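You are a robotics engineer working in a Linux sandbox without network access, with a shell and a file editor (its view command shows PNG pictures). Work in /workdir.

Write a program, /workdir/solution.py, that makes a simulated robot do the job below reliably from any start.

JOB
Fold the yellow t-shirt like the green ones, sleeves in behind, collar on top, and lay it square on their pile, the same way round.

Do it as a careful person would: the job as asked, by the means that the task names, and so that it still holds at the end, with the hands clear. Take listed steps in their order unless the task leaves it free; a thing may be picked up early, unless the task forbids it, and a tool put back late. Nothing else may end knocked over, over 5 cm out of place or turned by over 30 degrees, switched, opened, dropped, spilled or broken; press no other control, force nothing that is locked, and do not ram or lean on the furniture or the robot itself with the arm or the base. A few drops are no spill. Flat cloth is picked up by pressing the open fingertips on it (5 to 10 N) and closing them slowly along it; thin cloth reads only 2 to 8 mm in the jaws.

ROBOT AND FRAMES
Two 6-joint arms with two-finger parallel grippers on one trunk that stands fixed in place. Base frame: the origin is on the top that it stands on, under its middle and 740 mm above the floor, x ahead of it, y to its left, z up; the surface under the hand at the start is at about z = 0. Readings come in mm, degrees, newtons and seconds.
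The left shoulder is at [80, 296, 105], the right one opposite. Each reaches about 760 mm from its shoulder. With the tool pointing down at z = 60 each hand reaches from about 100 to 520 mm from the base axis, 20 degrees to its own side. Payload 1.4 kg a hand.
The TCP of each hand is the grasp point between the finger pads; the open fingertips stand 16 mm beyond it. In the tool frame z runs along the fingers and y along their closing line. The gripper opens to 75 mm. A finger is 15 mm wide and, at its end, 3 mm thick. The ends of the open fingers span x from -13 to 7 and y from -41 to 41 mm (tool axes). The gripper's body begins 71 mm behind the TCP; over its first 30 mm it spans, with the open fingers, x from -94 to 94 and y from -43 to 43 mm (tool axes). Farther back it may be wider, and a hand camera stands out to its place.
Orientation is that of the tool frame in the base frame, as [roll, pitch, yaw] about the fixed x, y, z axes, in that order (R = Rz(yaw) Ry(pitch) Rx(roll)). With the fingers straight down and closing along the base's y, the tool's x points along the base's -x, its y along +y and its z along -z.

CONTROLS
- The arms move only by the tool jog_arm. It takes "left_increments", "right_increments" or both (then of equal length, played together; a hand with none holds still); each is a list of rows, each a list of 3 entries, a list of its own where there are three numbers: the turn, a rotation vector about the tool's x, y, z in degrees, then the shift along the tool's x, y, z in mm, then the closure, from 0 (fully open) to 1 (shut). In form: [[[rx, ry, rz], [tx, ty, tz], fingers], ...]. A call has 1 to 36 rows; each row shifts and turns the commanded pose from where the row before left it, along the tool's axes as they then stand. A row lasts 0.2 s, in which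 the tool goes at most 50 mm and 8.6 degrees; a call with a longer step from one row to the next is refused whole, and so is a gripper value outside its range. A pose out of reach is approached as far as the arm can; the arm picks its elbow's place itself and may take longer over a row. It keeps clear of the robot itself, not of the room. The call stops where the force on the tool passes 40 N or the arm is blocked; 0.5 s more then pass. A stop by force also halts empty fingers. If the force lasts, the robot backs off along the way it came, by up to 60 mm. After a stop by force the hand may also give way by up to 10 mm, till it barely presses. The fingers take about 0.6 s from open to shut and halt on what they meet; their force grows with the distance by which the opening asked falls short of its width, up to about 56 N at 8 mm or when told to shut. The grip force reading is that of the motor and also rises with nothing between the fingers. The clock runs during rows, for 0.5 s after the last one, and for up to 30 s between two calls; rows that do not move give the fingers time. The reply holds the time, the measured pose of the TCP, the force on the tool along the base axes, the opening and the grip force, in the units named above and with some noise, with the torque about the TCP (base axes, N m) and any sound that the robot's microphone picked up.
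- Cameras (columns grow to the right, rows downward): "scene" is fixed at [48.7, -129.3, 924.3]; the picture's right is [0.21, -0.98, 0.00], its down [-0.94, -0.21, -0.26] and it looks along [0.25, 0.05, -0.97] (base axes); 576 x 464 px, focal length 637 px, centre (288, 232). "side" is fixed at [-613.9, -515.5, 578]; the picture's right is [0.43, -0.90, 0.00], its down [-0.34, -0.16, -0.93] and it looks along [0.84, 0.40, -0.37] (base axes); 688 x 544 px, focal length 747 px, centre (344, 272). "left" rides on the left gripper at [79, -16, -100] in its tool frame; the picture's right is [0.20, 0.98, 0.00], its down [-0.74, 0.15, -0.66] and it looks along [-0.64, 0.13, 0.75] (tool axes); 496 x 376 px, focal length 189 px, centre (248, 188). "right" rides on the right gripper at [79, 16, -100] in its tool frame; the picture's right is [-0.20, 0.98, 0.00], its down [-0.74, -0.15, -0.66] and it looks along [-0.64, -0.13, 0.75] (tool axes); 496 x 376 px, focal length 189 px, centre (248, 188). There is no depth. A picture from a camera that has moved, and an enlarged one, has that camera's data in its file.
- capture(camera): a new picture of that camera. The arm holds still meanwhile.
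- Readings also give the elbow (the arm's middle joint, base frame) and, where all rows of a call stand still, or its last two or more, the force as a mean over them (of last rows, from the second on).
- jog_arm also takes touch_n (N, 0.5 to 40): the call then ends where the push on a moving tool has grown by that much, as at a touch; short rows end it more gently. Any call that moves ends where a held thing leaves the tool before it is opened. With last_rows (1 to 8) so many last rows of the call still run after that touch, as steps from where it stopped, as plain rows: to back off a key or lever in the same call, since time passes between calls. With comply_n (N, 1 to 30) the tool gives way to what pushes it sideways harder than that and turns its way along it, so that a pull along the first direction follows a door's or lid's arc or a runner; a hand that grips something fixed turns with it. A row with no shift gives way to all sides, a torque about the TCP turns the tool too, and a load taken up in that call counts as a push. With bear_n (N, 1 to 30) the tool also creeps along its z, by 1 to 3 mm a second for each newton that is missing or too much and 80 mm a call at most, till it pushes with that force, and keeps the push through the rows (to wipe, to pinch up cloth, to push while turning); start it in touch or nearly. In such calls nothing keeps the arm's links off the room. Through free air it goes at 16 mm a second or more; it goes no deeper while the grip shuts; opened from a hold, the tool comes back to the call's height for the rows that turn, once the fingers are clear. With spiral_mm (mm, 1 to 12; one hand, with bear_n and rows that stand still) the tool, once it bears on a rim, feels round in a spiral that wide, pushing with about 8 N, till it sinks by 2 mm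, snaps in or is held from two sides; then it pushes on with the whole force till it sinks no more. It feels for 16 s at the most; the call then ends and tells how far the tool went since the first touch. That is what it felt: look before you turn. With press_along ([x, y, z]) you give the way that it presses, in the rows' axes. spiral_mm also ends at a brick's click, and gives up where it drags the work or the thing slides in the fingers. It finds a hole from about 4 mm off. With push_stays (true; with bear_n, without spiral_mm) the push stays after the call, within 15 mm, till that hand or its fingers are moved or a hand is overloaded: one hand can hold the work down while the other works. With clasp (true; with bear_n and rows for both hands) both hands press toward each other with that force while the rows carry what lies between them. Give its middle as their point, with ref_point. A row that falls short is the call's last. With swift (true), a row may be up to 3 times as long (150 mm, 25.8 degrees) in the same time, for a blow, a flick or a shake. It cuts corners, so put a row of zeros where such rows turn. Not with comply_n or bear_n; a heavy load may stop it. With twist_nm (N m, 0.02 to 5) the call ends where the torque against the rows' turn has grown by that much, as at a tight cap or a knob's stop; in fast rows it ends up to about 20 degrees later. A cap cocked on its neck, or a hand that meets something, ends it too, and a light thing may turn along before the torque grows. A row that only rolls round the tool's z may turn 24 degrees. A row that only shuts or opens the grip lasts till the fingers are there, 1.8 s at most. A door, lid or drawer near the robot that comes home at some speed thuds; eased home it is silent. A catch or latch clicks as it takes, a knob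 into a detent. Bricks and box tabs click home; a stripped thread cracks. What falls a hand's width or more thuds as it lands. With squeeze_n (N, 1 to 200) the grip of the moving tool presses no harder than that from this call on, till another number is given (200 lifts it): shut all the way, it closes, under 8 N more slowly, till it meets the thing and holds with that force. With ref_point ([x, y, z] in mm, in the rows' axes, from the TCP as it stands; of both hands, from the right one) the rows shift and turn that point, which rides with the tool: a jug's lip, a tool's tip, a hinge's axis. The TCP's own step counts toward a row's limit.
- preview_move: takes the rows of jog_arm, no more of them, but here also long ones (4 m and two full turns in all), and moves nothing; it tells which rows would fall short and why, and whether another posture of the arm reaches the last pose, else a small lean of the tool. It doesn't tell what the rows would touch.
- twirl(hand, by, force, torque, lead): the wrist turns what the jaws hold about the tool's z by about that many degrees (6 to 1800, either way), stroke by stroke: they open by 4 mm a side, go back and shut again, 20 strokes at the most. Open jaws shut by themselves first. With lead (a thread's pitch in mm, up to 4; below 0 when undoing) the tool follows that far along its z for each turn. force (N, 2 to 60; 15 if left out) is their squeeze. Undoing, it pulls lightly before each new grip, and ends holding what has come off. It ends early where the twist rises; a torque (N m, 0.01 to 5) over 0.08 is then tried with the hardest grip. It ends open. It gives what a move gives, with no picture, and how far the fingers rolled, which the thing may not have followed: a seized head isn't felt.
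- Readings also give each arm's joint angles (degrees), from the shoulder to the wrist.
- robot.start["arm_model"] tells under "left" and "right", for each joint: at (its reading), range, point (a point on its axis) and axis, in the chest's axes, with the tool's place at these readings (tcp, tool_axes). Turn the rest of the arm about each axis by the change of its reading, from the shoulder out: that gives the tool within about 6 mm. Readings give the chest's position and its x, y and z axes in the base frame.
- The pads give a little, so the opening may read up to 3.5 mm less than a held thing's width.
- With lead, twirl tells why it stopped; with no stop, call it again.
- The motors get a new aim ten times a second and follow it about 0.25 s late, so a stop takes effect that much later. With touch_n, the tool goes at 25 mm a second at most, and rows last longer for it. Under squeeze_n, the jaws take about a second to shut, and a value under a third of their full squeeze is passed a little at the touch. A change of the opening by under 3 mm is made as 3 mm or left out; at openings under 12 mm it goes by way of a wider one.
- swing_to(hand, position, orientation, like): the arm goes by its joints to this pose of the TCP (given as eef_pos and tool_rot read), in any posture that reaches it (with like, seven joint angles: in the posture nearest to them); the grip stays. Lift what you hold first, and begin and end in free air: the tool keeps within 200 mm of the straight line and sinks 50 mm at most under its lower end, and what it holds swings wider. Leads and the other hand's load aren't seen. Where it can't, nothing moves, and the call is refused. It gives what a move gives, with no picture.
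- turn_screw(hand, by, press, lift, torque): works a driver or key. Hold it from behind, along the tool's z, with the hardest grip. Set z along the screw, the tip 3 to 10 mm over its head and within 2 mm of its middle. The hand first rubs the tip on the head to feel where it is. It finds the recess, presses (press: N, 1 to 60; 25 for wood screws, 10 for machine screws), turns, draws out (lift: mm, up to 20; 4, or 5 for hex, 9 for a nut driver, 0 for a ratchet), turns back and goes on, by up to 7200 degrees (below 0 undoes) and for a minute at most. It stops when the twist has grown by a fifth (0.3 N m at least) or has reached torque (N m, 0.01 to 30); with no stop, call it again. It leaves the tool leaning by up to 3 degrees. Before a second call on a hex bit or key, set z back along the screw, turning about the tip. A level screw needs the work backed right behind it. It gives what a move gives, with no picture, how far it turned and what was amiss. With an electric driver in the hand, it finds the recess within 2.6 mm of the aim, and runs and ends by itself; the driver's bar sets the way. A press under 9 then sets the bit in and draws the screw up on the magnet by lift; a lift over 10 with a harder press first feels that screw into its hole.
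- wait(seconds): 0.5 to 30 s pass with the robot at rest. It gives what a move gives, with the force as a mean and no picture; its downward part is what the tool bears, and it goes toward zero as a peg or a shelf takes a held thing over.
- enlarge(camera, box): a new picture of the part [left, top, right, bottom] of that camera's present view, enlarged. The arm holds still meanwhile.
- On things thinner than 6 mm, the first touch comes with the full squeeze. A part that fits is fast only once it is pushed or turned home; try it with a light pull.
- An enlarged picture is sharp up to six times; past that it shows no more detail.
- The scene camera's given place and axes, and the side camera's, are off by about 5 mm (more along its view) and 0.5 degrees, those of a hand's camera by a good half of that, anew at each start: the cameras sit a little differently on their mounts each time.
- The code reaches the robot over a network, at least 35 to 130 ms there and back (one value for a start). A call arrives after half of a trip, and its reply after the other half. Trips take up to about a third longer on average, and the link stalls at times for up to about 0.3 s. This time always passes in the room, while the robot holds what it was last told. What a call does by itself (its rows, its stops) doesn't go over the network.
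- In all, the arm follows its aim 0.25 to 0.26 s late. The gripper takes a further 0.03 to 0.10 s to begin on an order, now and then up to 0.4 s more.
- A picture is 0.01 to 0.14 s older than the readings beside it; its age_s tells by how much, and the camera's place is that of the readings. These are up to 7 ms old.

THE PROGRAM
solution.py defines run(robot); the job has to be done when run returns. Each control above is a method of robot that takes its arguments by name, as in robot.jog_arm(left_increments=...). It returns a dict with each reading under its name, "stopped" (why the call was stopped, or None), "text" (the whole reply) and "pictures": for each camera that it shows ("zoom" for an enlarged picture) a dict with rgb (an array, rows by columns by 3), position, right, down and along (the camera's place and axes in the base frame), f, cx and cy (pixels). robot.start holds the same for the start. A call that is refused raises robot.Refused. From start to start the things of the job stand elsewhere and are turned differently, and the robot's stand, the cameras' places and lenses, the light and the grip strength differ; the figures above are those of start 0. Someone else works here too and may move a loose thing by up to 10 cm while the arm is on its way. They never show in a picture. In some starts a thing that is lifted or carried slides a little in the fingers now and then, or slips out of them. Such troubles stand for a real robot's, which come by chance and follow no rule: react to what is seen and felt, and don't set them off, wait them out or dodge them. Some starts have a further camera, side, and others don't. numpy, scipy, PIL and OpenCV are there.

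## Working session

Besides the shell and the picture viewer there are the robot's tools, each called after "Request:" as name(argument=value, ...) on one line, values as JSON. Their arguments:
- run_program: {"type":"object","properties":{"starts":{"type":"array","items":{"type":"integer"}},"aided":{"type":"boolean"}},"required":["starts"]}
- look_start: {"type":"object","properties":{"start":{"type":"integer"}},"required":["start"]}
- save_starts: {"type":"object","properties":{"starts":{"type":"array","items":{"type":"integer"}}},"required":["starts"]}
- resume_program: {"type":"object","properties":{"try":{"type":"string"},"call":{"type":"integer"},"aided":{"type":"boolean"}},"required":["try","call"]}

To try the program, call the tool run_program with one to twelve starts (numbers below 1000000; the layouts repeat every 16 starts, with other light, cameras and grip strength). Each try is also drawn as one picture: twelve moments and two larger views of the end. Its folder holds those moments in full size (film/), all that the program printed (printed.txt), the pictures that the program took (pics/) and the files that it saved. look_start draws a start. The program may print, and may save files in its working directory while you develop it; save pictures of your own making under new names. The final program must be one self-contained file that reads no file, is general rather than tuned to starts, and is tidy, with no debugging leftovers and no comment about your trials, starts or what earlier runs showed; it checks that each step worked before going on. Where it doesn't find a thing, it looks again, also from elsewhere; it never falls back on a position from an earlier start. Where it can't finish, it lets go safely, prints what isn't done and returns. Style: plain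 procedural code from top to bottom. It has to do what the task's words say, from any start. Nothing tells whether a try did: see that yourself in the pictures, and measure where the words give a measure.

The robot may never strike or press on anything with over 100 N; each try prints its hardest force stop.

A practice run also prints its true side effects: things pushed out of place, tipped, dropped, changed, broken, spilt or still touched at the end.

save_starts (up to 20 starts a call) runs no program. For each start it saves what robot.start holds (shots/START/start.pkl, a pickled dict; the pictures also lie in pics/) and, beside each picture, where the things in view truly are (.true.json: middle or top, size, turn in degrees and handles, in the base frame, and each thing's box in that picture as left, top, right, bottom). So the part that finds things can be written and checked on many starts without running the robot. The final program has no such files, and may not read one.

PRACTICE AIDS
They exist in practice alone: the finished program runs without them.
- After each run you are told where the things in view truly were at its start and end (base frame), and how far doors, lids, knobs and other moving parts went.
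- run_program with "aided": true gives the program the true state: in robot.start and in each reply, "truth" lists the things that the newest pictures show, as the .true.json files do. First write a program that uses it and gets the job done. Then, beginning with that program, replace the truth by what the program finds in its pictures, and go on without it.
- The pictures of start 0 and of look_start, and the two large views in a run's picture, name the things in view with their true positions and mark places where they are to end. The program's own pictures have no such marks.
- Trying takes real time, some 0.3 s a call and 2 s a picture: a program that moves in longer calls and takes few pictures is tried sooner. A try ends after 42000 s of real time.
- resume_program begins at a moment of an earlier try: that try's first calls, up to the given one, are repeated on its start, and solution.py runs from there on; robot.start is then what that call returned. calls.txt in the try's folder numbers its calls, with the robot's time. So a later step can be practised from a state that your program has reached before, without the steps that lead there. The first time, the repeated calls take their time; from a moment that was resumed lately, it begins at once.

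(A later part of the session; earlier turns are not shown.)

```bash
cd /workdir && cat parts/40_pile.py parts/50_spread.py parts/60_fold.py
```

```text
# ---------------------------------------------------------------- the pile
# A folded shirt is known by its middle and the direction to its collar.

PILE_TOP = 40.0
FOLDED = np.array([228.0, 186.0])
PILE_CORNER = np.array([112.0, 88.0])
HALF_TOP = np.array([[-110.0, 0.0], [-109.0, 76.0], [-99.0, 86.0], [88.0, 89.0], [98.0, 63.0], [110.0, 50.0], [100.0, 24.0], [98.0, 0.0]])


def rays_to_plane(picture, pixels, z):
    """Where pixels (n, 2) lie on a level plane."""
    slopes = (pixels - [picture["cx"], picture["cy"]]) / picture["f"]
    rays = slopes @ np.array([picture["right"], picture["down"]], float) + picture["along"]
    position = np.asarray(picture["position"], float)
    return position[:2] + rays[:, :2] * ((z - position[2]) / np.minimum(rays[:, 2:], -1e-3))


def green_mask(colours, shown):
    """Where the green cloth is, and where there is light enough to tell."""
    light = colours.sum(-1)
    r, g, b = np.moveaxis(np.log(colours + 4.0), -1, 0)
    lit = shown & (light > 0.3 * np.percentile(light[shown], 70))
    return (g - r > np.percentile((g - r)[lit], 20.0) + 0.25) & (g - b > 0.04), lit


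def green_top(picture):
    """The upper face of the pile: places that it covers, places of its print, and pixels of its free edge."""
    colours, shown = sample(picture, GRID, PILE_TOP)
    if (shown & on_table(GRID)).sum() < 5000:
        return None
    greenish, lit = green_mask(colours, shown & on_table(GRID))
    green, light = largest_patch(lit & greenish), colours.sum(-1)
    if green.sum() * CELL ** 2 < 5000.0:
        return None
    blue = lit & (colours[..., 2] > 1.16 * colours[..., 1]) & ndimage.binary_dilation(green, iterations=8)
    top = largest_patch(green & (light > 0.72 * np.median(light[green])) | ndimage.binary_dilation(blue, iterations=2))
    hidden = ~shown | ndimage.binary_opening(~lit & ~greenish, iterations=3)
    free = top & ~ndimage.binary_erosion(top) & ~ndimage.binary_dilation(hidden, iterations=4)
    if blue.sum() < 30 or free.sum() < 60:
        return None
    return GRID[top], GRID[blue], project(picture, np.column_stack([GRID[free], np.full(free.sum(), PILE_TOP)]))[0][::2]


def pile_corner(picture, tips, axis):
    """Where the right corner of the pile's crease lies, as the fingertips will find it; None if it doesn't show."""
    steps = np.arange(-140.0, 140.0, CELL)
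    colours, shown = sample(picture, tips[:2] + steps[:, None, None] * axis + steps[None, :, None] * left_of(axis), PILE_TOP - 4.0)
    greenish, lit = green_mask(colours, shown)
    green = largest_patch(greenish & lit)
    columns = np.flatnonzero(green.any(0))
    if len(columns) < 25:
        return None
    return tips[:2] + np.median(steps[np.argmax(green[:, columns[10:40]], axis=0)]) * axis + steps[columns[0]] * left_of(axis)


def off_outline(points, middle, axis):
    """How far points lie from the outline of a folded shirt."""
    local = np.stack([(points - middle) @ axis, np.abs((points - middle) @ left_of(axis))], 1)
    return segment_distance(local[:, None], HALF_TOP[:-1], HALF_TOP[1:]).min(1)


def pile_in(picture, tips):
    """The pile in a hand's picture, as the fingertips will find it, and the picture with the hand's droop put right."""
    top = green_top(picture)
    if top is None:
        return None
    covered, printed, edge = top

    def drooped(x):
        turn = np.array([x[3], x[4], 0.0])
        lever = np.asarray(picture["position"], float) - tips
        return remounted(picture, np.concatenate([Rot.from_rotvec(turn, degrees=True).apply(lever) - lever + x[5] * UP, turn]))

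    def misfit(x):
        off = off_outline(rays_to_plane(drooped(x), edge, PILE_TOP), x[:2], toward(x[2]))
        return np.concatenate([off / 4.0, x[3:] / [3.0, 3.0, 10.0]])

    middle = covered.mean(0)
    guess = heading(middle - printed.mean(0))
    fits = [optimize.least_squares(misfit, [*middle, guess + turn, 0.0, 0.0, 0.0], loss="soft_l1", f_scale=0.7, max_nfev=25)
            for turn in (-40.0, 0.0, 40.0)]
    x = min(fits, key=lambda fit: fit.cost).x
    return {"middle": x[:2], "axis": toward(x[2]), "whole": len(covered) * CELL ** 2 / 36000.0,
            "misfit": 4.0 * np.percentile(misfit(x)[:-3], 80), "picture": drooped(x), "x": x}


# ---------------------------------------------------------------- spreading the shirt out
# The shirt is laid face down between the robot and the wall, with its hem toward the wall.

OUT = room["wall"][0][:2]
ALONG = -left_of(OUT)
MIDDLE, HEM = 213.0, 430.0


def spot(along, out):
    return along * ALONG + out * OUT


def look(robot):
    """The yellow shirt as it lies; if the scene camera misses it, the other cameras are tried."""
    for camera in ("scene", "scene", "side", "right"):
        if camera == "right":
            move(robot, {"right": route_to("right", view_of(spot(MIDDLE, 150.0)), 150.0)}, speed=300.0)
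        try:
            reply = robot.capture(camera=camera)
        except robot.Refused:
            continue
        picture = reply["pictures"][camera]
        shirt = shirt_in(remounted(picture, room["scene error"]) if camera == "scene" else picture)
        told(reply)  # DEV
        if shirt:
            return shirt
    raise Unfinished("the yellow t-shirt can't be seen")


def face_up(shirt):
    return len(shirt["print"]) * CELL ** 2 > 300.0


def hem_corners(shirt):
    """The hem's left and right corners, if the hem lies open toward the wall."""
    a, b = (shirt["outline"][np.argmax(shirt["outline"] @ (OUT + k * ALONG))] for k in (-0.8, 0.8))
    axis = -left_of(unit(b - a))
    ends = edges_along(shirt["points"], 0.5 * (a + b), -left_of(axis), np.arange(-110.0, 111.0, 10.0))[:, 0]
    widths = np.diff(edges_along(shirt["points"], 0.5 * (a + b), axis, [50.0, 90.0, 130.0]))
    log("  hem", round(np.linalg.norm(b - a)), np.abs(ends).max().round(), widths.round().ravel(), round(heading(-axis)))  # DEV
    if 255.0 < np.linalg.norm(b - a) < 345.0 and (np.abs(ends) < 40.0).all() and (np.abs(widths - 305.0) < 45.0).all():
        return a, b
    return None


def lies_flat(shirt):
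    """The body's frame if the shirt lies spread out where it can be folded, else None."""
    if shirt["area"] < 120000.0:
        return None
    body = body_frame(shirt, -OUT)
    widths = np.diff(edges_along(shirt["points"], body["hem"], body["axis"], np.arange(40.0, 230.0, 20.0)))
    log("  flat", round(shirt["area"] / 1e3), round(body["width"]), round(body["length"]), np.abs(widths - body["width"]).max().round(), (body["hem"] @ np.array([ALONG, OUT]).T).round(), round(heading(-body["axis"])))  # DEV
    in_place = abs(body["hem"] @ ALONG - MIDDLE) < 30.0 and abs(body["hem"] @ OUT - HEM) < 28.0 and -body["axis"] @ OUT > 0.985
    whole = 298.0 < body["width"] < 340.0 and 405.0 < body["length"] < 450.0 and (np.abs(widths - body["width"]) < 24.0).all()
    return body if in_place and whole else None


def loose_end(shirt):
    """A place just inside the deepest notch of a heap's outline, where a loose end lies over the rest."""
    sides = spatial.ConvexHull(shirt["outline"]).equations
    depths = -(shirt["outline"] @ sides[:, :2].T + sides[:, 2])
    notch = np.argmax(depths.min(1))
    return shirt["outline"][notch] - 19.0 * sides[np.argmin(depths[notch]), :2]


def tip_of(shirt, way):
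    """A place to pinch at the shirt's farthest end in a direction, and the way from there into the cloth."""
    tip = shirt["outline"][np.argmax(shirt["outline"] @ way)]
    inward = unit(shirt["points"][np.linalg.norm(shirt["points"] - tip, axis=1) < 60.0].mean(0) - tip)
    return tip + 22.0 * inward, inward


def draw_out(robot):
    """Hangs the shirt from the right hand and lays it down long, so that its far end lies before the left hand."""
    ways = [(aim["right"][:2], 120.0), (spot(235.0, 174.0), 420.0), (spot(172.0, 253.0), 510.0),
            (spot(95.0, 360.0), 490.0), (spot(371.0, -21.0), 25.0)]
    return carry(robot, {"right": [held_at("right", xy, z) for xy, z in ways]}, 260.0)


def span():
    return np.linalg.norm(measured("left")[:2] - measured("right")[:2])


def abreast(width, *places):
    """Routes that keep the hands side by side, a width apart, through places (way out from the robot, height)."""
    return {h: [held_at(h, spot(MIDDLE - 0.5 * s * width, out), z) for out, z in places] for h, s in SIDE.items()}


def lay_by_ends(robot):
    """Takes the far end with the left hand, hangs the shirt between the hands and lays it down toward the robot."""
    shirt = look(robot)
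    xy, inward = tip_of(shirt, unit(shirt["points"].mean(0) - aim["right"][:2]))
    if not take_hold(robot, grips_for({"left": (xy, heading(inward), 90.0, None)}), {"left": inward}, at_edge=False):
        return
    width = np.clip(span() - 20.0, 200.0, 410.0)
    if not carry(robot, abreast(width, (275.0, 300.0), (400.0, 380.0), (420.0, 360.0)), 240.0, rest=2):
        return
    lag = width - span()
    while width < 402.0 and width - span() < lag + 9.0:
        width += 16.0
        if not carry(robot, abreast(width, (420.0, 360.0)), 120.0):
            return
        log("  widen", round(width), round(span()), last["left_force"], last["right_force"])  # DEV
    width = min(width, span() + lag)
    routes = abreast(width, (395.0, 340.0))
    if carry(robot, {h: routes[h] + end for h, end in abreast(width - 20.0, (115.0, 22.0)).items()}, 260.0):
        let_go(robot)


def lay_by_hem(robot, corners):
    """Hangs the shirt from its hem's corners and lays it down away from the robot."""
    across = unit(corners[1] - corners[0])
    inward = {h: unit(s * across - left_of(across)) for h, s in SIDE.items()}
    wishes = {h: (corner + 22.0 * inward[h], heading(left_of(across)), 90.0, None) for h, corner in zip(SIDE, corners)}
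    held = take_hold(robot, grips_for(wishes), inward, at_edge=False)
    if held is None:
        return
    width = min(span() + 4.0, 278.0)
    routes = {h: [held_at(h, aim[h][:2] - 20.0 * OUT, 80.0)] + r for h, r in abreast(width, (250.0, 400.0), (75.0, 480.0)).items()}
    if not carry(robot, routes, 260.0, rest=2):
        return
    routes = abreast(width, (HEM - 420.0, 450.0), (HEM - 36.0, 48.0), (HEM - 16.0, 12.0))
    for hand, route in routes.items():
        hold = held[hand][0]
        for pose in route[1:]:
            pose[2] += hold[2] + max(droop_of(hand, pose) - droop_of(hand, hold), 0.0)
    if carry(robot, routes, 260.0):
        let_go(robot, {hand: 8.0 * OUT for hand in SIDE})


def take_loose_end(robot, shirt):
    """Pinches the loose end on top of the heap, lightly at first and deeper each time that it stays empty."""
    xy = loose_end(shirt)
    for z in (18.0, 12.0, 6.0):
        pinch(robot, grips_for({"right": (xy, facing("right", xy) + 90.0, 45.0, None)}, z) or {}, gap=45.0, clear=60.0, press=False)
        if holds("right"):
            return
        let_go(robot, gap=40.0, hands=["right"], stay=True)


def spread_out(robot, heaped):
    """Brings the shirt to lie flat and face down. Returns how it is seen and its body's frame."""
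    hangs, by_hem = 0, 0
    while hangs < 9:
        shirt = look(robot)
        log("LOOK", last["time"], "area", round(shirt["area"] / 1e3), "print", len(shirt["print"]))  # DEV
        body = None if face_up(shirt) else lies_flat(shirt)
        if body:
            return shirt, body
        corners = None if by_hem == 3 or by_hem and face_up(shirt) else hem_corners(shirt)
        if corners:
            by_hem += 1
            lay_by_hem(robot, corners)
            continue
        if heaped and not hangs:
            take_loose_end(robot, shirt)
        else:
            same_end = hangs % 3 == int(heaped) and not face_up(shirt)
            xy, inward = tip_of(shirt, unit((ALONG if same_end else -ALONG) - 0.4 * OUT))
            take_hold(robot, grips_for({"right": (xy, heading(inward), 90.0, None)}), {"right": inward}, at_edge=False)
        hangs, by_hem = hangs + 1, 0
        if holds("right") and draw_out(robot):
            lay_by_ends(robot)
        let_go(robot)
    raise Unfinished("the shirt would not spread out flat")


# ---------------------------------------------------------------- folding
# The sides are folded in farther at the hem, where they lie over each other; so the lower half stays hidden behind the upper.

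def crease_at(stations):
    """How far from the body's middle line the sides are folded."""
    return np.interp(stations, [0.0, 385.0], [68.0, 95.0])


def side_edge(shirt, body, side, stations):
    """How far from the body's middle line the cloth ends on one side (1 left of the axis, -1 right)."""
    return side * edges_along(shirt["points"], body["hem"], body["axis"], stations)[:, int(side > 0)]


def hem_edge(shirt, body, offsets):
    """The station at which the cloth begins, at offsets to the left of the body's middle line."""
    return np.nanmedian(edges_along(shirt["points"], body["hem"], -left_of(body["axis"]), -np.asarray(offsets))[:, 0])


def near_hem(shirt, body, side):
    """The place on one side's edge that lies a finger's width from the hem: its station and its offset."""
    offset = side_edge(shirt, body, side, [28.0])[0]
    station = np.clip(np.nan_to_num(hem_edge(shirt, body, [side * (offset - 20.0)])) + 18.0, 5.0, 60.0)
    return station, side_edge(shirt, body, side, [station])[0]


def on_sleeve(shirt, body, side):
    """The place on one sleeve's edge by which it takes the shoulder along: its station and its offset."""
    stations = np.arange(280.0, 345.0, 5.0)
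    offsets = side_edge(shirt, body, side, stations)
    places = body["hem"] + np.outer(stations, body["axis"]) + np.outer(side * (offsets - 10.0), left_of(body["axis"]))
    near_mast = np.maximum(118.0 - np.linalg.norm(places, axis=1), 0.0)
    best = np.nanargmax(offsets + 0.6 * stations - 5.0 * near_mast)
    return stations[best], offsets[best]


def fold_in(robot, body, side, places, stay=False):
    """Folds one side's edge in over the back. places: hand -> (station, offset) on that edge."""
    out = side * left_of(body["axis"])
    wishes = {h: (body["hem"] + station * body["axis"] + (offset - 20.0) * out, heading(out), 30.0, None)
              for h, (station, offset) in places.items()}
    held = take_hold(robot, grips_for(wishes), {hand: -out for hand in places})
    if held is None:
        return
    routes = {}
    for hand, (station, offset) in places.items():
        hold, depth = held[hand]
        beyond = offset - crease_at(station)
        routes[hand] = arc(hand, hold, -max(2.0 * (beyond - depth), beyond + 14.0) * out, 10.0 if station < 200.0 else 14.0, tip=30.0)
    if carry(robot, routes, 140.0):
        let_go(robot, {hand: -18.0 * out for hand in places}, gap=20.0, hands=list(places), stay=stay)


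def fold_sides(robot, shirt, body):
    """Folds both sides with their sleeves in behind. Returns the strip as it is seen, or None if it is not straight."""
    fold_in(robot, body, -1.0, {"left": near_hem(shirt, body, -1.0), "right": on_sleeve(shirt, body, -1.0)})
    shirt = look(robot)
    if room["variant"] % 2:  # DEV
        fold_in(robot, body, 1.0, {"left": near_hem(shirt, body, 1.0), "right": on_sleeve(shirt, body, 1.0)})  # DEV
    else:  # DEV
        fold_in(robot, body, 1.0, {"right": near_hem(shirt, body, 1.0)}, stay=True)
        fold_in(robot, body, 1.0, {"right": on_sleeve(shirt, body, 1.0)})
    stations = np.arange(15.0, body["length"] - 30.0, 5.0)
    for tucks_left in range(2, -1, -1):
        shirt = look(robot)
        offsets = np.nan_to_num([side_edge(shirt, body, side, stations) for side in (-1.0, 1.0)])
        log("STRIP", last["time"], offsets[:, ::8].round().astype(int).tolist(), offsets.max(1).round())  # DEV
        excess = offsets - np.interp(stations, [0.0, 200.0], [92.0, 108.0])
        if excess.max() <= 0.0 or not tucks_left:
            break
        which, k = np.unravel_index(np.argmax(excess), excess.shape)
        fold_in(robot, body, 2.0 * which - 1.0, {"left" if stations[k] < 200.0 else "right": (stations[k], offsets[which, k])})
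    return shirt if excess.max() < 6.0 and np.median(offsets.sum(0)[stations > 220.0]) > FOLDED[1] - 24.0 else None


def fold_hem_up(robot, strip, body):
    """Folds the strip's lower part up over its back. Returns how the folded shirt is seen and its box, or None."""
    axis, across = body["axis"], left_of(body["axis"])
    middle = np.nanmedian(edges_along(strip["points"], body["hem"], axis, np.arange(20.0, 61.0, 10.0)).mean(1))
    offset = middle + np.clip(middle, -8.0, 8.0)
    start = hem_edge(strip, body, offset + np.array([-8.0, 0.0, 8.0]))
    crease = np.percentile((strip["points"] - body["hem"]) @ axis, 99.5) - FOLDED[0] - 14.0
    xy = body["hem"] + (start + 30.0) * axis + offset * across
    log("HALF", last["time"], round(middle), round(start), round(crease))  # DEV
    held = take_hold(robot, grips_for({"left": (xy, heading(axis), 0.0, xy + 300.0 * axis)}), {"left": axis}, depth=30.0, gap=48.0)
    if held is None:
        return None
    hold, depth = held["left"]
    if not carry(robot, {"left": arc("left", hold, 2.0 * (crease - start - depth) * axis, 30.0, tip=20.0)}, 170.0):
        return None
    show("  half", ["left"])  # DEV
    let_go(robot, {"left": 18.0 * axis}, gap=24.0)
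    folded = look(robot)
    return folded, box_of(folded, axis)
```

```bash
cd /workdir && cat parts/70_stack.py parts/80_job.py; echo ------; cat parts_017/60_fold.py; echo -----; cat sv2.py ed.py L.py
```

```text
# ---------------------------------------------------------------- onto the pile
# The folded shirt is turned face up on the table and then drawn onto the pile by one corner of its crease.

TRAIL = 190.0


def corners_of(middle, axis):
    """A face-up folded shirt's corners: at the collar left and right, at the crease right and left."""
    signs = np.array([[1.0, 1.0], [1.0, -1.0], [-1.0, -1.0], [-1.0, 1.0]])
    return middle + (0.5 * signs * FOLDED) @ np.array([axis, left_of(axis)])


def view_of(xy):
    """The pose from which the right hand's camera sees all round a place from above."""
    steps = np.arange(-200.0, 201.0, 50.0)
    ranges = (xy[0] + steps, xy[1] + steps, (170.0, 230.0, 290.0), np.arange(-15.0, 50.0, 15.0), np.arange(-30.0, 31.0, 15.0),
              np.arange(-90.0, 91.0, 45.0), (opening(14.0),))
    poses = np.stack(np.meshgrid(*ranges, indexing="ij"), -1).reshape(-1, 7)
    axes, lens = axes_of("right", poses), room["right lens"]
    rim = np.array([[*(xy + 170.0 * toward(a)), PILE_TOP] for a in np.arange(0.0, 360.0, 30.0)])
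    pixels, depth = project(lens, (rim - poses[:, None, :3]) @ axes)
    column, row = np.abs(pixels[..., 0] - lens["cx"]), pixels[..., 1] - lens["cy"]
    seen = (depth > 50.0) & (column < lens["cx"] - 25.0) & (row > 15.0 - lens["cy"]) & (row < np.minimum(0.9 * column - 25.0, 70.0))
    sight = poses[:, :3] + axes @ lens["position"] - [*xy, PILE_TOP]
    cost = 25.0 * (~seen).sum(1) + np.degrees(np.arccos(sight[:, 2] / np.linalg.norm(sight, axis=1)))
    cost += np.linalg.norm(sight, axis=1) / 20.0 + 0.04 * np.abs(poses[:, 5]) + 0.1 * np.abs(poses[:, 4])
    poses = poses[np.argsort(cost)[:6000]]
    return poses[np.argmax(slack("right", poses) >= 4.0)]


def look_from(robot, pose):
    """A picture of the right hand's camera from a pose."""
    move(robot, {"right": route_to("right", pose, 150.0)}, speed=300.0, rest=2)
    reply = robot.capture(camera="right")
    told(reply)  # DEV
    return reply["pictures"]["right"]


def find_pile(robot):
    """The pile, with the pose from which it was seen from above."""
    for guess in (spot(590.0, 60.0), spot(600.0, -130.0), spot(600.0, 250.0), spot(400.0, 100.0)):
        for _ in range(3):
            pose = view_of(guess)
            pile = pile_in(look_from(robot, pose), measured("right")[:3])
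            if pile is None:
                break
            log("PILE", last["time"], pose.round(), pile["x"].round(1), round(pile["whole"], 2), round(pile["misfit"], 1))  # DEV
            if pile["whole"] > 0.85 and pile["misfit"] < 6.0 and np.linalg.norm(pile["middle"] - guess) < 70.0:
                return {**pile, "view": pose}
            guess = pile["middle"]
    raise Unfinished("the pile of green t-shirts can't be seen")


def tow_line(middle, axis, pile, grip):
    """Where the drawn corner has to go for the shirt to trail square onto the pile: places, directions, steering angles.

    grip tells how far that corner is held behind the shirt's middle and to the right of it."""
    first, final = (unit(-grip[0] * way - grip[1] * left_of(way)) for way in (axis, pile["axis"]))
    behind = TRAIL - np.linalg.norm(grip)
    a, b = middle - behind * first, pile["middle"] - behind * final
    curve = interpolate.CubicHermiteSpline([0.0, 1.0], [a, b], np.linalg.norm(b - a) * np.array([first, final]))
    s = np.linspace(0.0, 1.0, 17)
    way, bend = curve(s, 1), curve(s, 2)
    speed = np.linalg.norm(way, axis=1)
    steering = np.degrees(np.arctan(TRAIL * (way[:, 0] * bend[:, 1] - way[:, 1] * bend[:, 0]) / speed ** 3))
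    return curve(s) + TRAIL * way / speed[:, None], way / speed[:, None], steering


def turning_routes(held, box, middle, axis, grip):
    """Routes that hang the folded shirt by its crease, and routes that then lay it face up with this middle and axis."""
    length, apart = grip[0] + 0.5 * box["size"][0], np.linalg.norm(held["left"][:2] - held["right"][:2])
    turn = wrap(heading(axis) - heading(-box["axis"]))
    hang, lay = {}, {}
    for hand, hold in held.items():
        end = middle - grip[0] * axis + (apart * (hand == "left") - grip[1]) * left_of(axis)
        hang[hand] = [carried(hand, hold, hold[:2] + back * box["axis"], z, upright)
                      for back, z, upright in ((0.0, 22.0, 0.0), (50.0, 140.0, 0.6), (70.0, length + 40.0, 1.0))]
        hang[hand].append(carried(hand, hold, end + (length + 15.0) * axis, length + 45.0, turn=turn))
        lowest = 26.0 if hand == "left" else 36.0
        lay[hand] = [tipped(hand, carried(hand, hold, end + share * (length + 10.0) * axis, lowest + share * (length + 20.0 - lowest), turn=turn), -axis, tip)
                     for share, tip in ((1.0, 0.0), (0.5, 10.0), (0.2, 16.0), (0.0, 20.0))]
    return leaned_apart(hang), leaned_apart(lay)


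def best_turning(held, box, pile, grip):
    """Where to lay the shirt face up so that it is best in line with the pile: middle, axis and the routes."""
    ranked = []
    for along, out, turn in np.stack(np.meshgrid(np.arange(180.0, 511.0, 30.0), np.arange(170.0, 391.0, 20.0), np.arange(-32.0, 33.0, 8.0)), -1).reshape(-1, 3):
        middle, axis = spot(along, out), toward(heading(OUT) + turn)
        corners = corners_of(middle, axis)
        apart = np.abs((corners - pile["middle"]) @ np.array([pile["axis"], left_of(pile["axis"])]).T) - 0.5 * FOLDED
        if (corners @ OUT).max() < room["wall"][1] - 45.0 and (apart.max(1) > [60.0, 30.0, 0.0, 50.0]).all():
            steering = np.abs(tow_line(middle, axis, pile, grip)[2])
            ranked.append((steering.max() + steering[10:].mean() + 0.15 * abs(turn) + 0.03 * np.linalg.norm(middle - spot(MIDDLE + 60.0, 280.0)), middle, axis))
    for _, middle, axis in sorted(ranked, key=lambda r: r[0]):
        turn = wrap(heading(axis) - heading(-box["axis"]))
        ends = {h: within_reach(h, [carried(h, held[h], middle + k * axis + 70.0 * s * left_of(axis), z, turn=turn)
                                    for k, z in ((-100.0, 20.0), (135.0, 265.0))]) for h, s in SIDE.items()}
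        if min(slack(h, ends[h]).min() for h in SIDE) < 0.0 or arms_apart(ends["left"], ends["right"]).min() < -60.0:
            continue
        routes = turning_routes(held, box, middle, axis, grip)
        poses = {h: np.array(routes[0][h][2:] + routes[1][h]) for h in SIDE}
        if min(slack(h, poses[h]).min() for h in SIDE) >= 0.0 and arms_apart(poses["left"], poses["right"]).min() >= ELBOW_ROOM - 6.0:
            log("TURN", (middle @ np.array([ALONG, OUT]).T).round(), round(heading(axis)), tow_line(middle, axis, pile, grip)[2][::4].round(), [poses[h][k].round() for k in (1, -1) for h in SIDE])  # DEV
            return middle, axis, routes
    return spot(MIDDLE, 280.0), OUT, turning_routes(held, box, spot(MIDDLE, 280.0), OUT, grip)


def towing_route(hold, turned, middle, axis, pile, grip):
    """Waypoints that draw the held corner up over the pile's edge and down at its place."""
    places, ways, _ = tow_line(middle, axis, pile, grip)
    gone = np.concatenate([[0.0], np.cumsum(np.linalg.norm(np.diff(places, axis=0), axis=1))])
    heights = PILE_TOP + np.minimum(np.minimum(5.0 + 1.2 * gone, 52.0), 14.0 + 0.35 * (gone[-1] - gone))
    route = []
    for xy, z, way, share in zip(places[1:], heights[1:], ways[1:], gone[1:] / gone[-1]):
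        turn = wrap(heading(way) - heading(ways[0]))
        route.append(tipped("right", carried("right", hold, xy, z, turn=turn + turned + 30.0 * share), way, 25.0))
    return np.array([changed(pose, spin=np.clip(pose[5], -105.0, 105.0)) for pose in route])


def tow(robot, route, pile, grip):
    """Draws the shirt along a route; its end is set right by where the hand's camera finds the pile's corner."""
    frame = np.array([pile["axis"], left_of(pile["axis"])])
    to_go = np.linalg.norm(route[:, :2] - route[-1, :2], axis=1)
    pause = np.argmax(to_go < 75.0) + 1
    if not carry(robot, {"right": route[:pause]}, 120.0):
        return False
    for least in (0.0, 7.0):
        corner = pile_corner(robot.capture(camera="right")["pictures"]["right"], measured("right")[:3], pile["axis"])
        if corner is not None:
            pile = {**pile, "middle": corner + PILE_CORNER @ frame}
        miss = pile["middle"] - grip @ frame - measured("right")[:2]
        log("  tow", corner is not None, pile["middle"].round(), (frame @ miss).round(), measured("right")[:3].round())  # DEV
        if np.linalg.norm(miss) > least and not carry(robot, {"right": [changed(route[-1], aim["right"][:2] + miss)]}, 90.0):
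            return False
    return True


def turn_onto_pile(robot, folded, box, pile):
    """Turns the folded shirt face up and draws it onto the pile. False if it was not taken or was lost on the way."""
    across = left_of(box["axis"])
    frame = {"hem": box["middle"], "axis": box["axis"]}
    wishes, offsets = {}, {}
    for hand, side in SIDE.items():
        edge = side_edge(folded, frame, -side, 30.0 - 0.5 * box["size"][:1])[0]
        offsets[hand] = -side * (edge - 17.0)
        station = hem_edge(folded, frame, offsets[hand] + np.array([-6.0, 0.0, 6.0]))
        log("  crease", hand, round(station), round(edge))  # DEV
        wishes[hand] = (box["middle"] + offsets[hand] * across + (station + 26.0) * box["axis"], heading(box["axis"]), 15.0,
                        spot(MIDDLE, 380.0) if hand == "left" else pile["middle"])
    held = take_hold(robot, grips_for(wishes), {hand: box["axis"] for hand in SIDE}, depth=26.0, gap=42.0)
    if held is None:
        return False
    held = {hand: hold for hand, (hold, _) in held.items()}
    grip = np.array([0.5 * box["size"][0] - 8.0, offsets["right"]])
    middle, axis, (hang, lay) = best_turning(held, box, pile, grip)
    if not carry(robot, hang, 200.0, rest=1):
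        return False
    robot.capture(camera="right")  # DEV
    if not carry(robot, lay, 170.0):
        return False
    show("  turned")  # DEV
    let_go(robot, {"left": -16.0 * axis}, gap=24.0, hands=["left"])
    told(robot.capture(camera="scene"))  # DEV
    if not tow(robot, towing_route(held["right"], wrap(heading(axis) - heading(-box["axis"])), middle, axis, pile, grip), pile, grip):
        return False
    show("  placed", ["right"])  # DEV
    robot.capture(camera="right")  # DEV
    let_go(robot, {"right": -16.0 * unit(grip[0] * pile["axis"] + grip[1] * left_of(pile["axis"]))}, gap=24.0, hands=["right"], stay=True)
    return True


# ---------------------------------------------------------------- the job

def get_ready(robot):
    """Takes in how the arms and the cameras stand, and clears the view of the table."""
    last.update(robot.start)
    for hand in SIDE:
        aim[hand] = measured(hand)
    pictures = robot.start["pictures"]
    room["scene"], room["scene error"] = pictures["scene"], scene_error(pictures["scene"])
    axes, picture = axes_of("right", aim["right"])[0], pictures["right"]
    room["right lens"] = {**picture, "position": (np.asarray(picture["position"], float) - aim["right"][:3]) @ axes,
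                          **{k: np.asarray(picture[k], float) @ axes for k in ("right", "down", "along")}}
    let_go(robot)


def do_job(robot):
    get_ready(robot)
    room["variant"] = variant(robot)  # DEV
    for attempt in range(3):
        shirt, body = spread_out(robot, heaped=attempt == 0)
        strip = fold_sides(robot, shirt, body)
        if strip is None:
            log("BAD STRIP"); strip = look(robot)
        folded = fold_hem_up(robot, strip, body)
        if folded is None: return
        boxed(folded[1])
        pile = find_pile(robot)
        if not turn_onto_pile(robot, *folded, pile): return
        picture = look_from(robot, pile["view"])
        shirt = shirt_in({**pile["picture"], "rgb": picture["rgb"]}, PILE_TOP + 12.0)
        box = box_of(shirt, pile["axis"]); boxed(box)
        log("FINAL", ((box["middle"] - pile["middle"]) @ np.array([pile["axis"], left_of(pile["axis"])]).T).round(), round(wrap(heading(box["axis"]) - heading(pile["axis"]))))
        let_go(robot)
        return


def run(robot):
    try:
        do_job(robot)
    except Unfinished as why:
        let_go(robot)
        log("UNFINISHED", why)  # DEV
        print("Not done:", why)
------


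# ---------------------------------------------------------------- folding

CREASE = 0.5 * FOLDED[1] + 9.0


def side_edge(shirt, body, side, stations):
    """How far from the body's middle line the cloth ends on one side (1 left of the axis, -1 right)."""
    return side * edges_along(shirt["points"], body["hem"], body["axis"], stations)[:, int(side > 0)]


def near_hem(shirt, body, side):
    """The place on one side's edge that lies a finger's width from the hem: its station and its offset."""
    offset = side_edge(shirt, body, side, [28.0])[0]
    station = edges_along(shirt["points"], body["hem"], -left_of(body["axis"]), [-side * (offset - 20.0)])[0, 0] + 18.0
    station = np.clip(np.nan_to_num(station, nan=18.0), 5.0, 60.0)
    return station, side_edge(shirt, body, side, [station])[0]


def fold_in(robot, body, side, places):
    """Folds one side's edge in over the back. places: hand -> (station, offset) on that edge."""
    out = side * left_of(body["axis"])
    wishes = {h: (body["hem"] + station * body["axis"] + (offset - 20.0) * out, heading(out), 30.0, None)
              for h, (station, offset) in places.items()}
    held = take_hold(robot, grips_for(wishes), {hand: -out for hand in places})
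    if held is None:
        return
    steps = {h: -max(2.0 * (offset - 20.0 - CREASE), offset - CREASE + 14.0) * out for h, (_, offset) in places.items()}
    if carry(robot, {h: arc(h, held[h], steps[h], 12.0, tip=30.0) for h in places}, 130.0):
        let_go(robot, {hand: -18.0 * out for hand in places}, gap=20.0)


def fold_sides(robot, shirt, body):
    """Folds both sides with their sleeves in behind. Returns the strip as it is seen, or None if it is not straight."""
    for side in (-1.0, 1.0):
        stations = np.arange(280.0, 360.0, 5.0)
        offsets = side_edge(shirt, body, side, stations)
        sleeve = np.nanargmax(offsets + 0.15 * stations)
        fold_in(robot, body, side, {"left": near_hem(shirt, body, side), "right": (stations[sleeve], offsets[sleeve])})
        shirt = look(robot)
    stations = np.arange(15.0, body["length"] - 30.0, 5.0)
    for tucks_left in range(4, -1, -1):
        offsets = np.nan_to_num([side_edge(shirt, body, side, stations) for side in (-1.0, 1.0)])
        log("STRIP", last["time"], offsets[:, ::8].round().astype(int).tolist(), offsets.max(1).round())  # DEV
        limits = np.minimum(np.median(offsets, axis=1) + 12.0, 0.5 * FOLDED[1] + 16.0)[:, None]
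        excess = offsets - np.maximum(limits, 0.5 * FOLDED[1] + 10.0)
        if excess.max() <= 0.0 or not tucks_left:
            break
        which, k = np.unravel_index(np.argmax(excess), excess.shape)
        fold_in(robot, body, 2.0 * which - 1.0, {"left" if stations[k] < 200.0 else "right": (stations[k], offsets[which, k])})
        shirt = look(robot)
    widths = offsets.sum(0)
    return shirt if excess.max() < 6.0 and np.percentile(widths, 15.0) > FOLDED[1] - 28.0 else None


def fold_hem_up(robot, strip, body):
    """Folds the strip's lower part up over its back. Returns the folded shirt's box, or None."""
    frame = body_frame(strip, body["axis"])
    axis, across = frame["axis"], left_of(frame["axis"])
    crease = frame["length"] - FOLDED[0]
    middle = np.nanmedian(edges_along(strip["points"], frame["hem"], axis, np.arange(290.0, 380.0, 10.0)).mean(1))
    places = {h: near_hem(strip, frame, -s) for h, s in SIDE.items()}
    shift = middle - 0.5 * (places["right"][1] - places["left"][1])
    wishes, steps = {}, {}
    for hand, (station, offset) in places.items():
        xy = frame["hem"] + station * axis - SIDE[hand] * (offset - 22.0) * across
        steps[hand] = 2.0 * (crease - station) * axis + shift * across
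        wishes[hand] = (xy, heading(across), 30.0, xy + steps[hand])
    log("HALF", last["time"], round(frame["length"]), round(frame["width"]), np.round(list(places.values())).tolist(), round(shift))  # DEV
    held = take_hold(robot, grips_for(wishes), {h: s * across for h, s in SIDE.items()}, depth=22.0)
    if held is None or not carry(robot, leaned_apart({h: arc(h, held[h], steps[h], 24.0, rise=0.38) for h in SIDE}), 170.0):
        return None
    show("  half")  # DEV
    let_go(robot, {h: -14.0 * s * across + 4.0 * axis for h, s in SIDE.items()}, gap=20.0)
    folded = look(robot)
    return folded, box_of(folded, axis)
-----
import sys,glob,re,json
from util import *
OUT=np.array([.70,.714]); AL=np.array([.714,-.70])
def tt(p,t0,t1,n0,n1,s=1.25,z=8):
    N,T=np.meshgrid(np.arange(n1,n0,-s),np.arange(t0,t1,s),indexing='ij')
    P=np.concatenate([N[...,None]*OUT+T[...,None]*AL,np.full(N.shape+(1,),z)],-1)
    uv=proj(p,P).astype(np.float32)
    return cv2.remap(np.ascontiguousarray(p['rgb'][:,:,::-1]),uv[...,0]-.5,uv[...,1]-.5,cv2.INTER_CUBIC)
def scenes(b,k): return [f for f in sorted(glob.glob(f'runs/{b}_start{k}/pics/*_scene.png')) if '/000_' not in f]
def sheet(b,ks,idx=None,cols=8,box=(-40,480,-40,520),s=2.2,out='v/a.png'):
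    rows=[]
    for k in ks:
        fs=scenes(b,k); sel=fs if idx is None else [fs[i] if -len(fs)<=i<len(fs) else None for i in idx]
        ims=[]
        for f in sel:
            if f is None: ims.append(np.zeros((10,10,3),np.uint8)); continue
            im=tt(load(f),*box,s); cv2.putText(im,f'{k} '+f.split('/')[-1][:3],(3,14),0,0.5,(0,0,255),1); ims.append(im)
        while idx is None and len(ims)%cols: ims.append(np.zeros((10,10,3),np.uint8))
        rows+=ims
    cv2.imwrite(out,grid(rows,cols))
import re
def sub(path, old, new, count=1):
    s=open(path).read(); assert old in s, (path, old[:60]); open(path,'w').write(s.replace(old,new,count))
def subdef(path, name, new):
    s=open(path).read(); m=re.search(r'^def '+name+r'\(.*?(?=^def |^[A-Z_]+ = |^# ---|\Z)', s, re.S|re.M); assert m, name
    tail='\n\n' if m.end()<len(s) else ''
    open(path,'w').write(s[:m.start()]+(new.strip('\n')+'\n'+tail if new else '')+s[m.end():])
A,H,S,P,SP,F,ST,J=['parts/'+n+'.py' for n in '10_arm 20_hands 30_sight 40_pile 50_spread 60_fold 70_stack 80_job'.split()]
import glob,re,pickle,json,numpy as np,cv2
from util import load,grid,top
exec(''.join(open(f).read() for f in sorted(glob.glob('/workdir/parts/[0-7]*.py'))))
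def log(*a): print(*a)
def start(i): return pickle.load(open(f'/workdir/shots/{i}/start.pkl','rb'))
def zooms(run): return sorted(glob.glob(f'/workdir/runs/{run}/pics/*zoom.png'))
```

View /workdir/start0/pics/000_side.png

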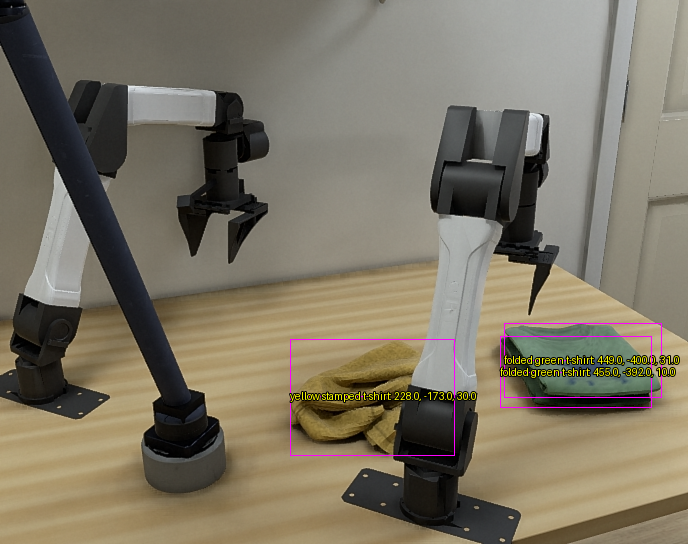

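```bash
cd /workdir && ls runs | tail -40 | tr '\n' ' '; echo; cat runs/018_start17/log.txt | cut -c1-220 | head -90; ls runs/018_start17
```

```text
012_start9 013_start9 014_start9 015_start9 016_start0 016_start1 016_start10 016_start11 016_start2 016_start3 016_start4 016_start5 016_start6 016_start7 016_start8 016_start9 017_start0 017_start1 017_start10 017_start11 017_start2 017_start3 017_start4 017_start5 017_start6 017_start7 017_start8 017_start9 018_start16 018_start17 018_start18 018_start19 018_start20 018_start21 018_start22 018_start23 018_start24 018_start25 018_start26 018_start27 
variant 1
   truth [[[195,-189,2],[161,-141,2],[174,-181,23],[252,-148,2]],[207,-104,2],0.21,78]
LOOK 2.5 area 30 print 0
  hem 199 nan [221. 193. 145.] 56
  hover 5.2 r [158,-178,45,-12,1,0] e[-7,-5,7] gap 45.6
  pinch 14.9 r [167,-169,21,-10,1,0] e[-1,1,5] gap 2.7
   truth [[[349,69,2],[296,-34,1],[244,-279,8],[200,118,4]],[290,-84,2],0.38,45]
  hover 23.8 l [227,132,28,-2,-1,-41] e[-10,6,8] gap 36.9
  pinch 33.7 l [239,115,2,2,-2,-43] e[1,-11,13] gap 3.6
  widen 389 381 [-1.7, -2.2, -9.4] [-6.5, -3.9, -4.4]
  widen 405 395 [1.6, -2.4, -3.2] [-4.9, -1.7, -1.2]
   truth [[[281,240,4],[518,68,2],[364,-194,2],[57,122,3]],[279,10,2],0.67,42]
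LOOK 50.8 area 98 print 0
  hem 287 11.0 [300. 309. 313.] 51
  hover 54.9 l [285,232,26,-2,-1,21] e[-9,2,6] gap 37.5 r [488,64,47,34,-2,3] e[-6,-6,10] gap 34.8
STOP stopped in row 6 (left hand): the held thing left the tool; the commanded pose is now the measured one [] [([297.0, 228.0, 3.0], [1.0, -0.3, 2.8]), ([507.0, 80.0, 10.0], [0.4, -0.5, 0.2])]
  pinch 64.7 l [298,228,2,0,0,22] e[3,-2,14] gap 3.0 r [506,81,9,40,-2,3] e[14,13,27] gap 2.1
   truth [[[344,251,6],[543,62,2],[351,-177,1],[141,61,1]],[146,-117,7],0.87,26]
LOOK 77.5 area 131 print 0
  flat 131 309 417 20.0 [202. 427.] 44
  hover 81.2 l [325,255,26,1,0,-41] e[-11,3,6] gap 36.6 r [94,69,29,-8,6,37] e[0,-5,9] gap 36.0
  edge left -6.5 [331. 253.   2.]
  edge right 3.5 [94. 74. 10.]
  edge left 11.5 [347. 245.   5.]
  edge left 6.5 [337. 248.   1.]
  pinch 88.9 l [341,237,0,1,-1,-42] e[-2,1,16] gap 3.0 r [100,66,9,-6,7,39] e[-5,4,22] gap 2.7
   truth [[[433,172,20],[542,64,3],[351,-177,1],[189,-2,12]],[144,-113,4],0.67,36]
  hover 99.7 l [515,50,44,19,15,-38] e[-6,1,13] gap 37.5 r [314,-207,28,-2,1,-19] e[-11,-3,8] gap 35.4
  edge left 11.5 [520.  49.  11.]
  edge right 2.5 [ 329. -201.    4.]
  edge left 5.5 [523.  42.  11.]
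  pinch 105.9 l [525,49,12,23,17,-37] e[8,-10,27] gap 2.4 r [323,-195,1,1,-1,-21] e[9,-4,14] gap 1.8
   truth [[[446,168,11],[463,134,20],[248,-98,18],[191,-3,12]],[149,-115,3],0.47,43]
STRIP 117.7 [[70, 74, 77, 78, 79, 79, 80, 82, 84, 89], [67, 71, 74, 78, 86, 88, 86, 89, 90, 89]] [89. 91.]
HALF 117.7 -2 -12 166
  hover 121.0 l [440,170,32,0,-1,23] e[-6,0,12] gap 48.6
  edge left 7.5 [448. 168.   5.]
  pinch 124.9 l [438,157,4,2,1,25] e[10,3,20] gap 3.9
  half 128.4 l [216,-50,37,-7,17,-20] e[-3,2,2] gap 3.9
   truth [[[204,-61,29],[230,-73,40],[251,-100,11],[194,-1,13]],[151,-112,2],0.3,60]
BOX 133.3 [246. -31.] -138 [256. 172.] 0.99 9
   truth [[[204,-61,29],[230,-73,40],[251,-100,11],[194,-1,13]],[151,-112,2],0.3,60]
PILE 136.7 [ 413. -270.  290.   45.  -15.   90.    1.] [ 399.4 -497.9   68.5   -1.4   -0.1   20.3] 0.86 1.9
   truth [[[204,-61,29],[230,-73,40],[251,-100,11],[194,-1,13]],[151,-112,2],0.3,60]
PILE 140.2 [ 299. -498.  290.   45.  -15.  -90.    1.] [ 412.7 -481.2   65.9    2.5   -2.6   10.7] 0.91 2.8
  crease left -117 84
  crease right -118 83
  hover 144.8 l [278,105,24,17,0,1] e[-7,11,4] gap 41.7 r [370,-11,29,0,29,89] e[-4,-5,9] gap 42.0
  edge left -3.5 [291.  90.   8.]
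  edge right 12.5 [374.  -4.  10.]
  edge left -1.5 [282.  86.   8.]
  edge right 6.5 [381.   1.  11.]
  pinch 150.7 l [278,70,8,22,0,2] e[13,0,19] gap 2.7 r [368,0,9,5,33,94] e[4,13,24] gap 2.1
TURN [270. 270.] 62 [3. 2. 2. 1. 0.] [array([394., 160., 293.,  36.,  -1.,   7.,   1.]), array([508.,  98., 293.,  61.,  14.,  70.,   1.]), array([269., -71.,  26.,  15.,  33., -32.,   1.]), array([ 383., -133.,   36.,  
  turned 157.9 l [265,-71,27,15,31,-31] e[-4,1,1] gap 2.1 r [377,-130,33,-1,37,64] e[-6,3,-3] gap 2.1
   truth [[[326,32,2],[409,-42,7],[479,-15,1],[343,48,1]],[434,124,2],0.35,64]
  tow True [ 397. -491.] [-76. -20.] [ 421. -550.   79.]
  tow False [ 397. -491.] [-4. -4.] [ 406. -622.   66.]
  placed 169.2 r [406,-622,66,11,19,-47] e[0,13,12] gap 2.1
   truth [[[350,-389,48],[408,-475,43],[452,-401,52],[371,-360,38]],[464,-381,2],0.36,80]
BOX 174.9 [ 393. -455.] 58 [250. 206.] 0.92 14
FINAL [16. 28.] -8
calls.txt
film
film.png
log.txt
pics
printed.txt
solution.py
```

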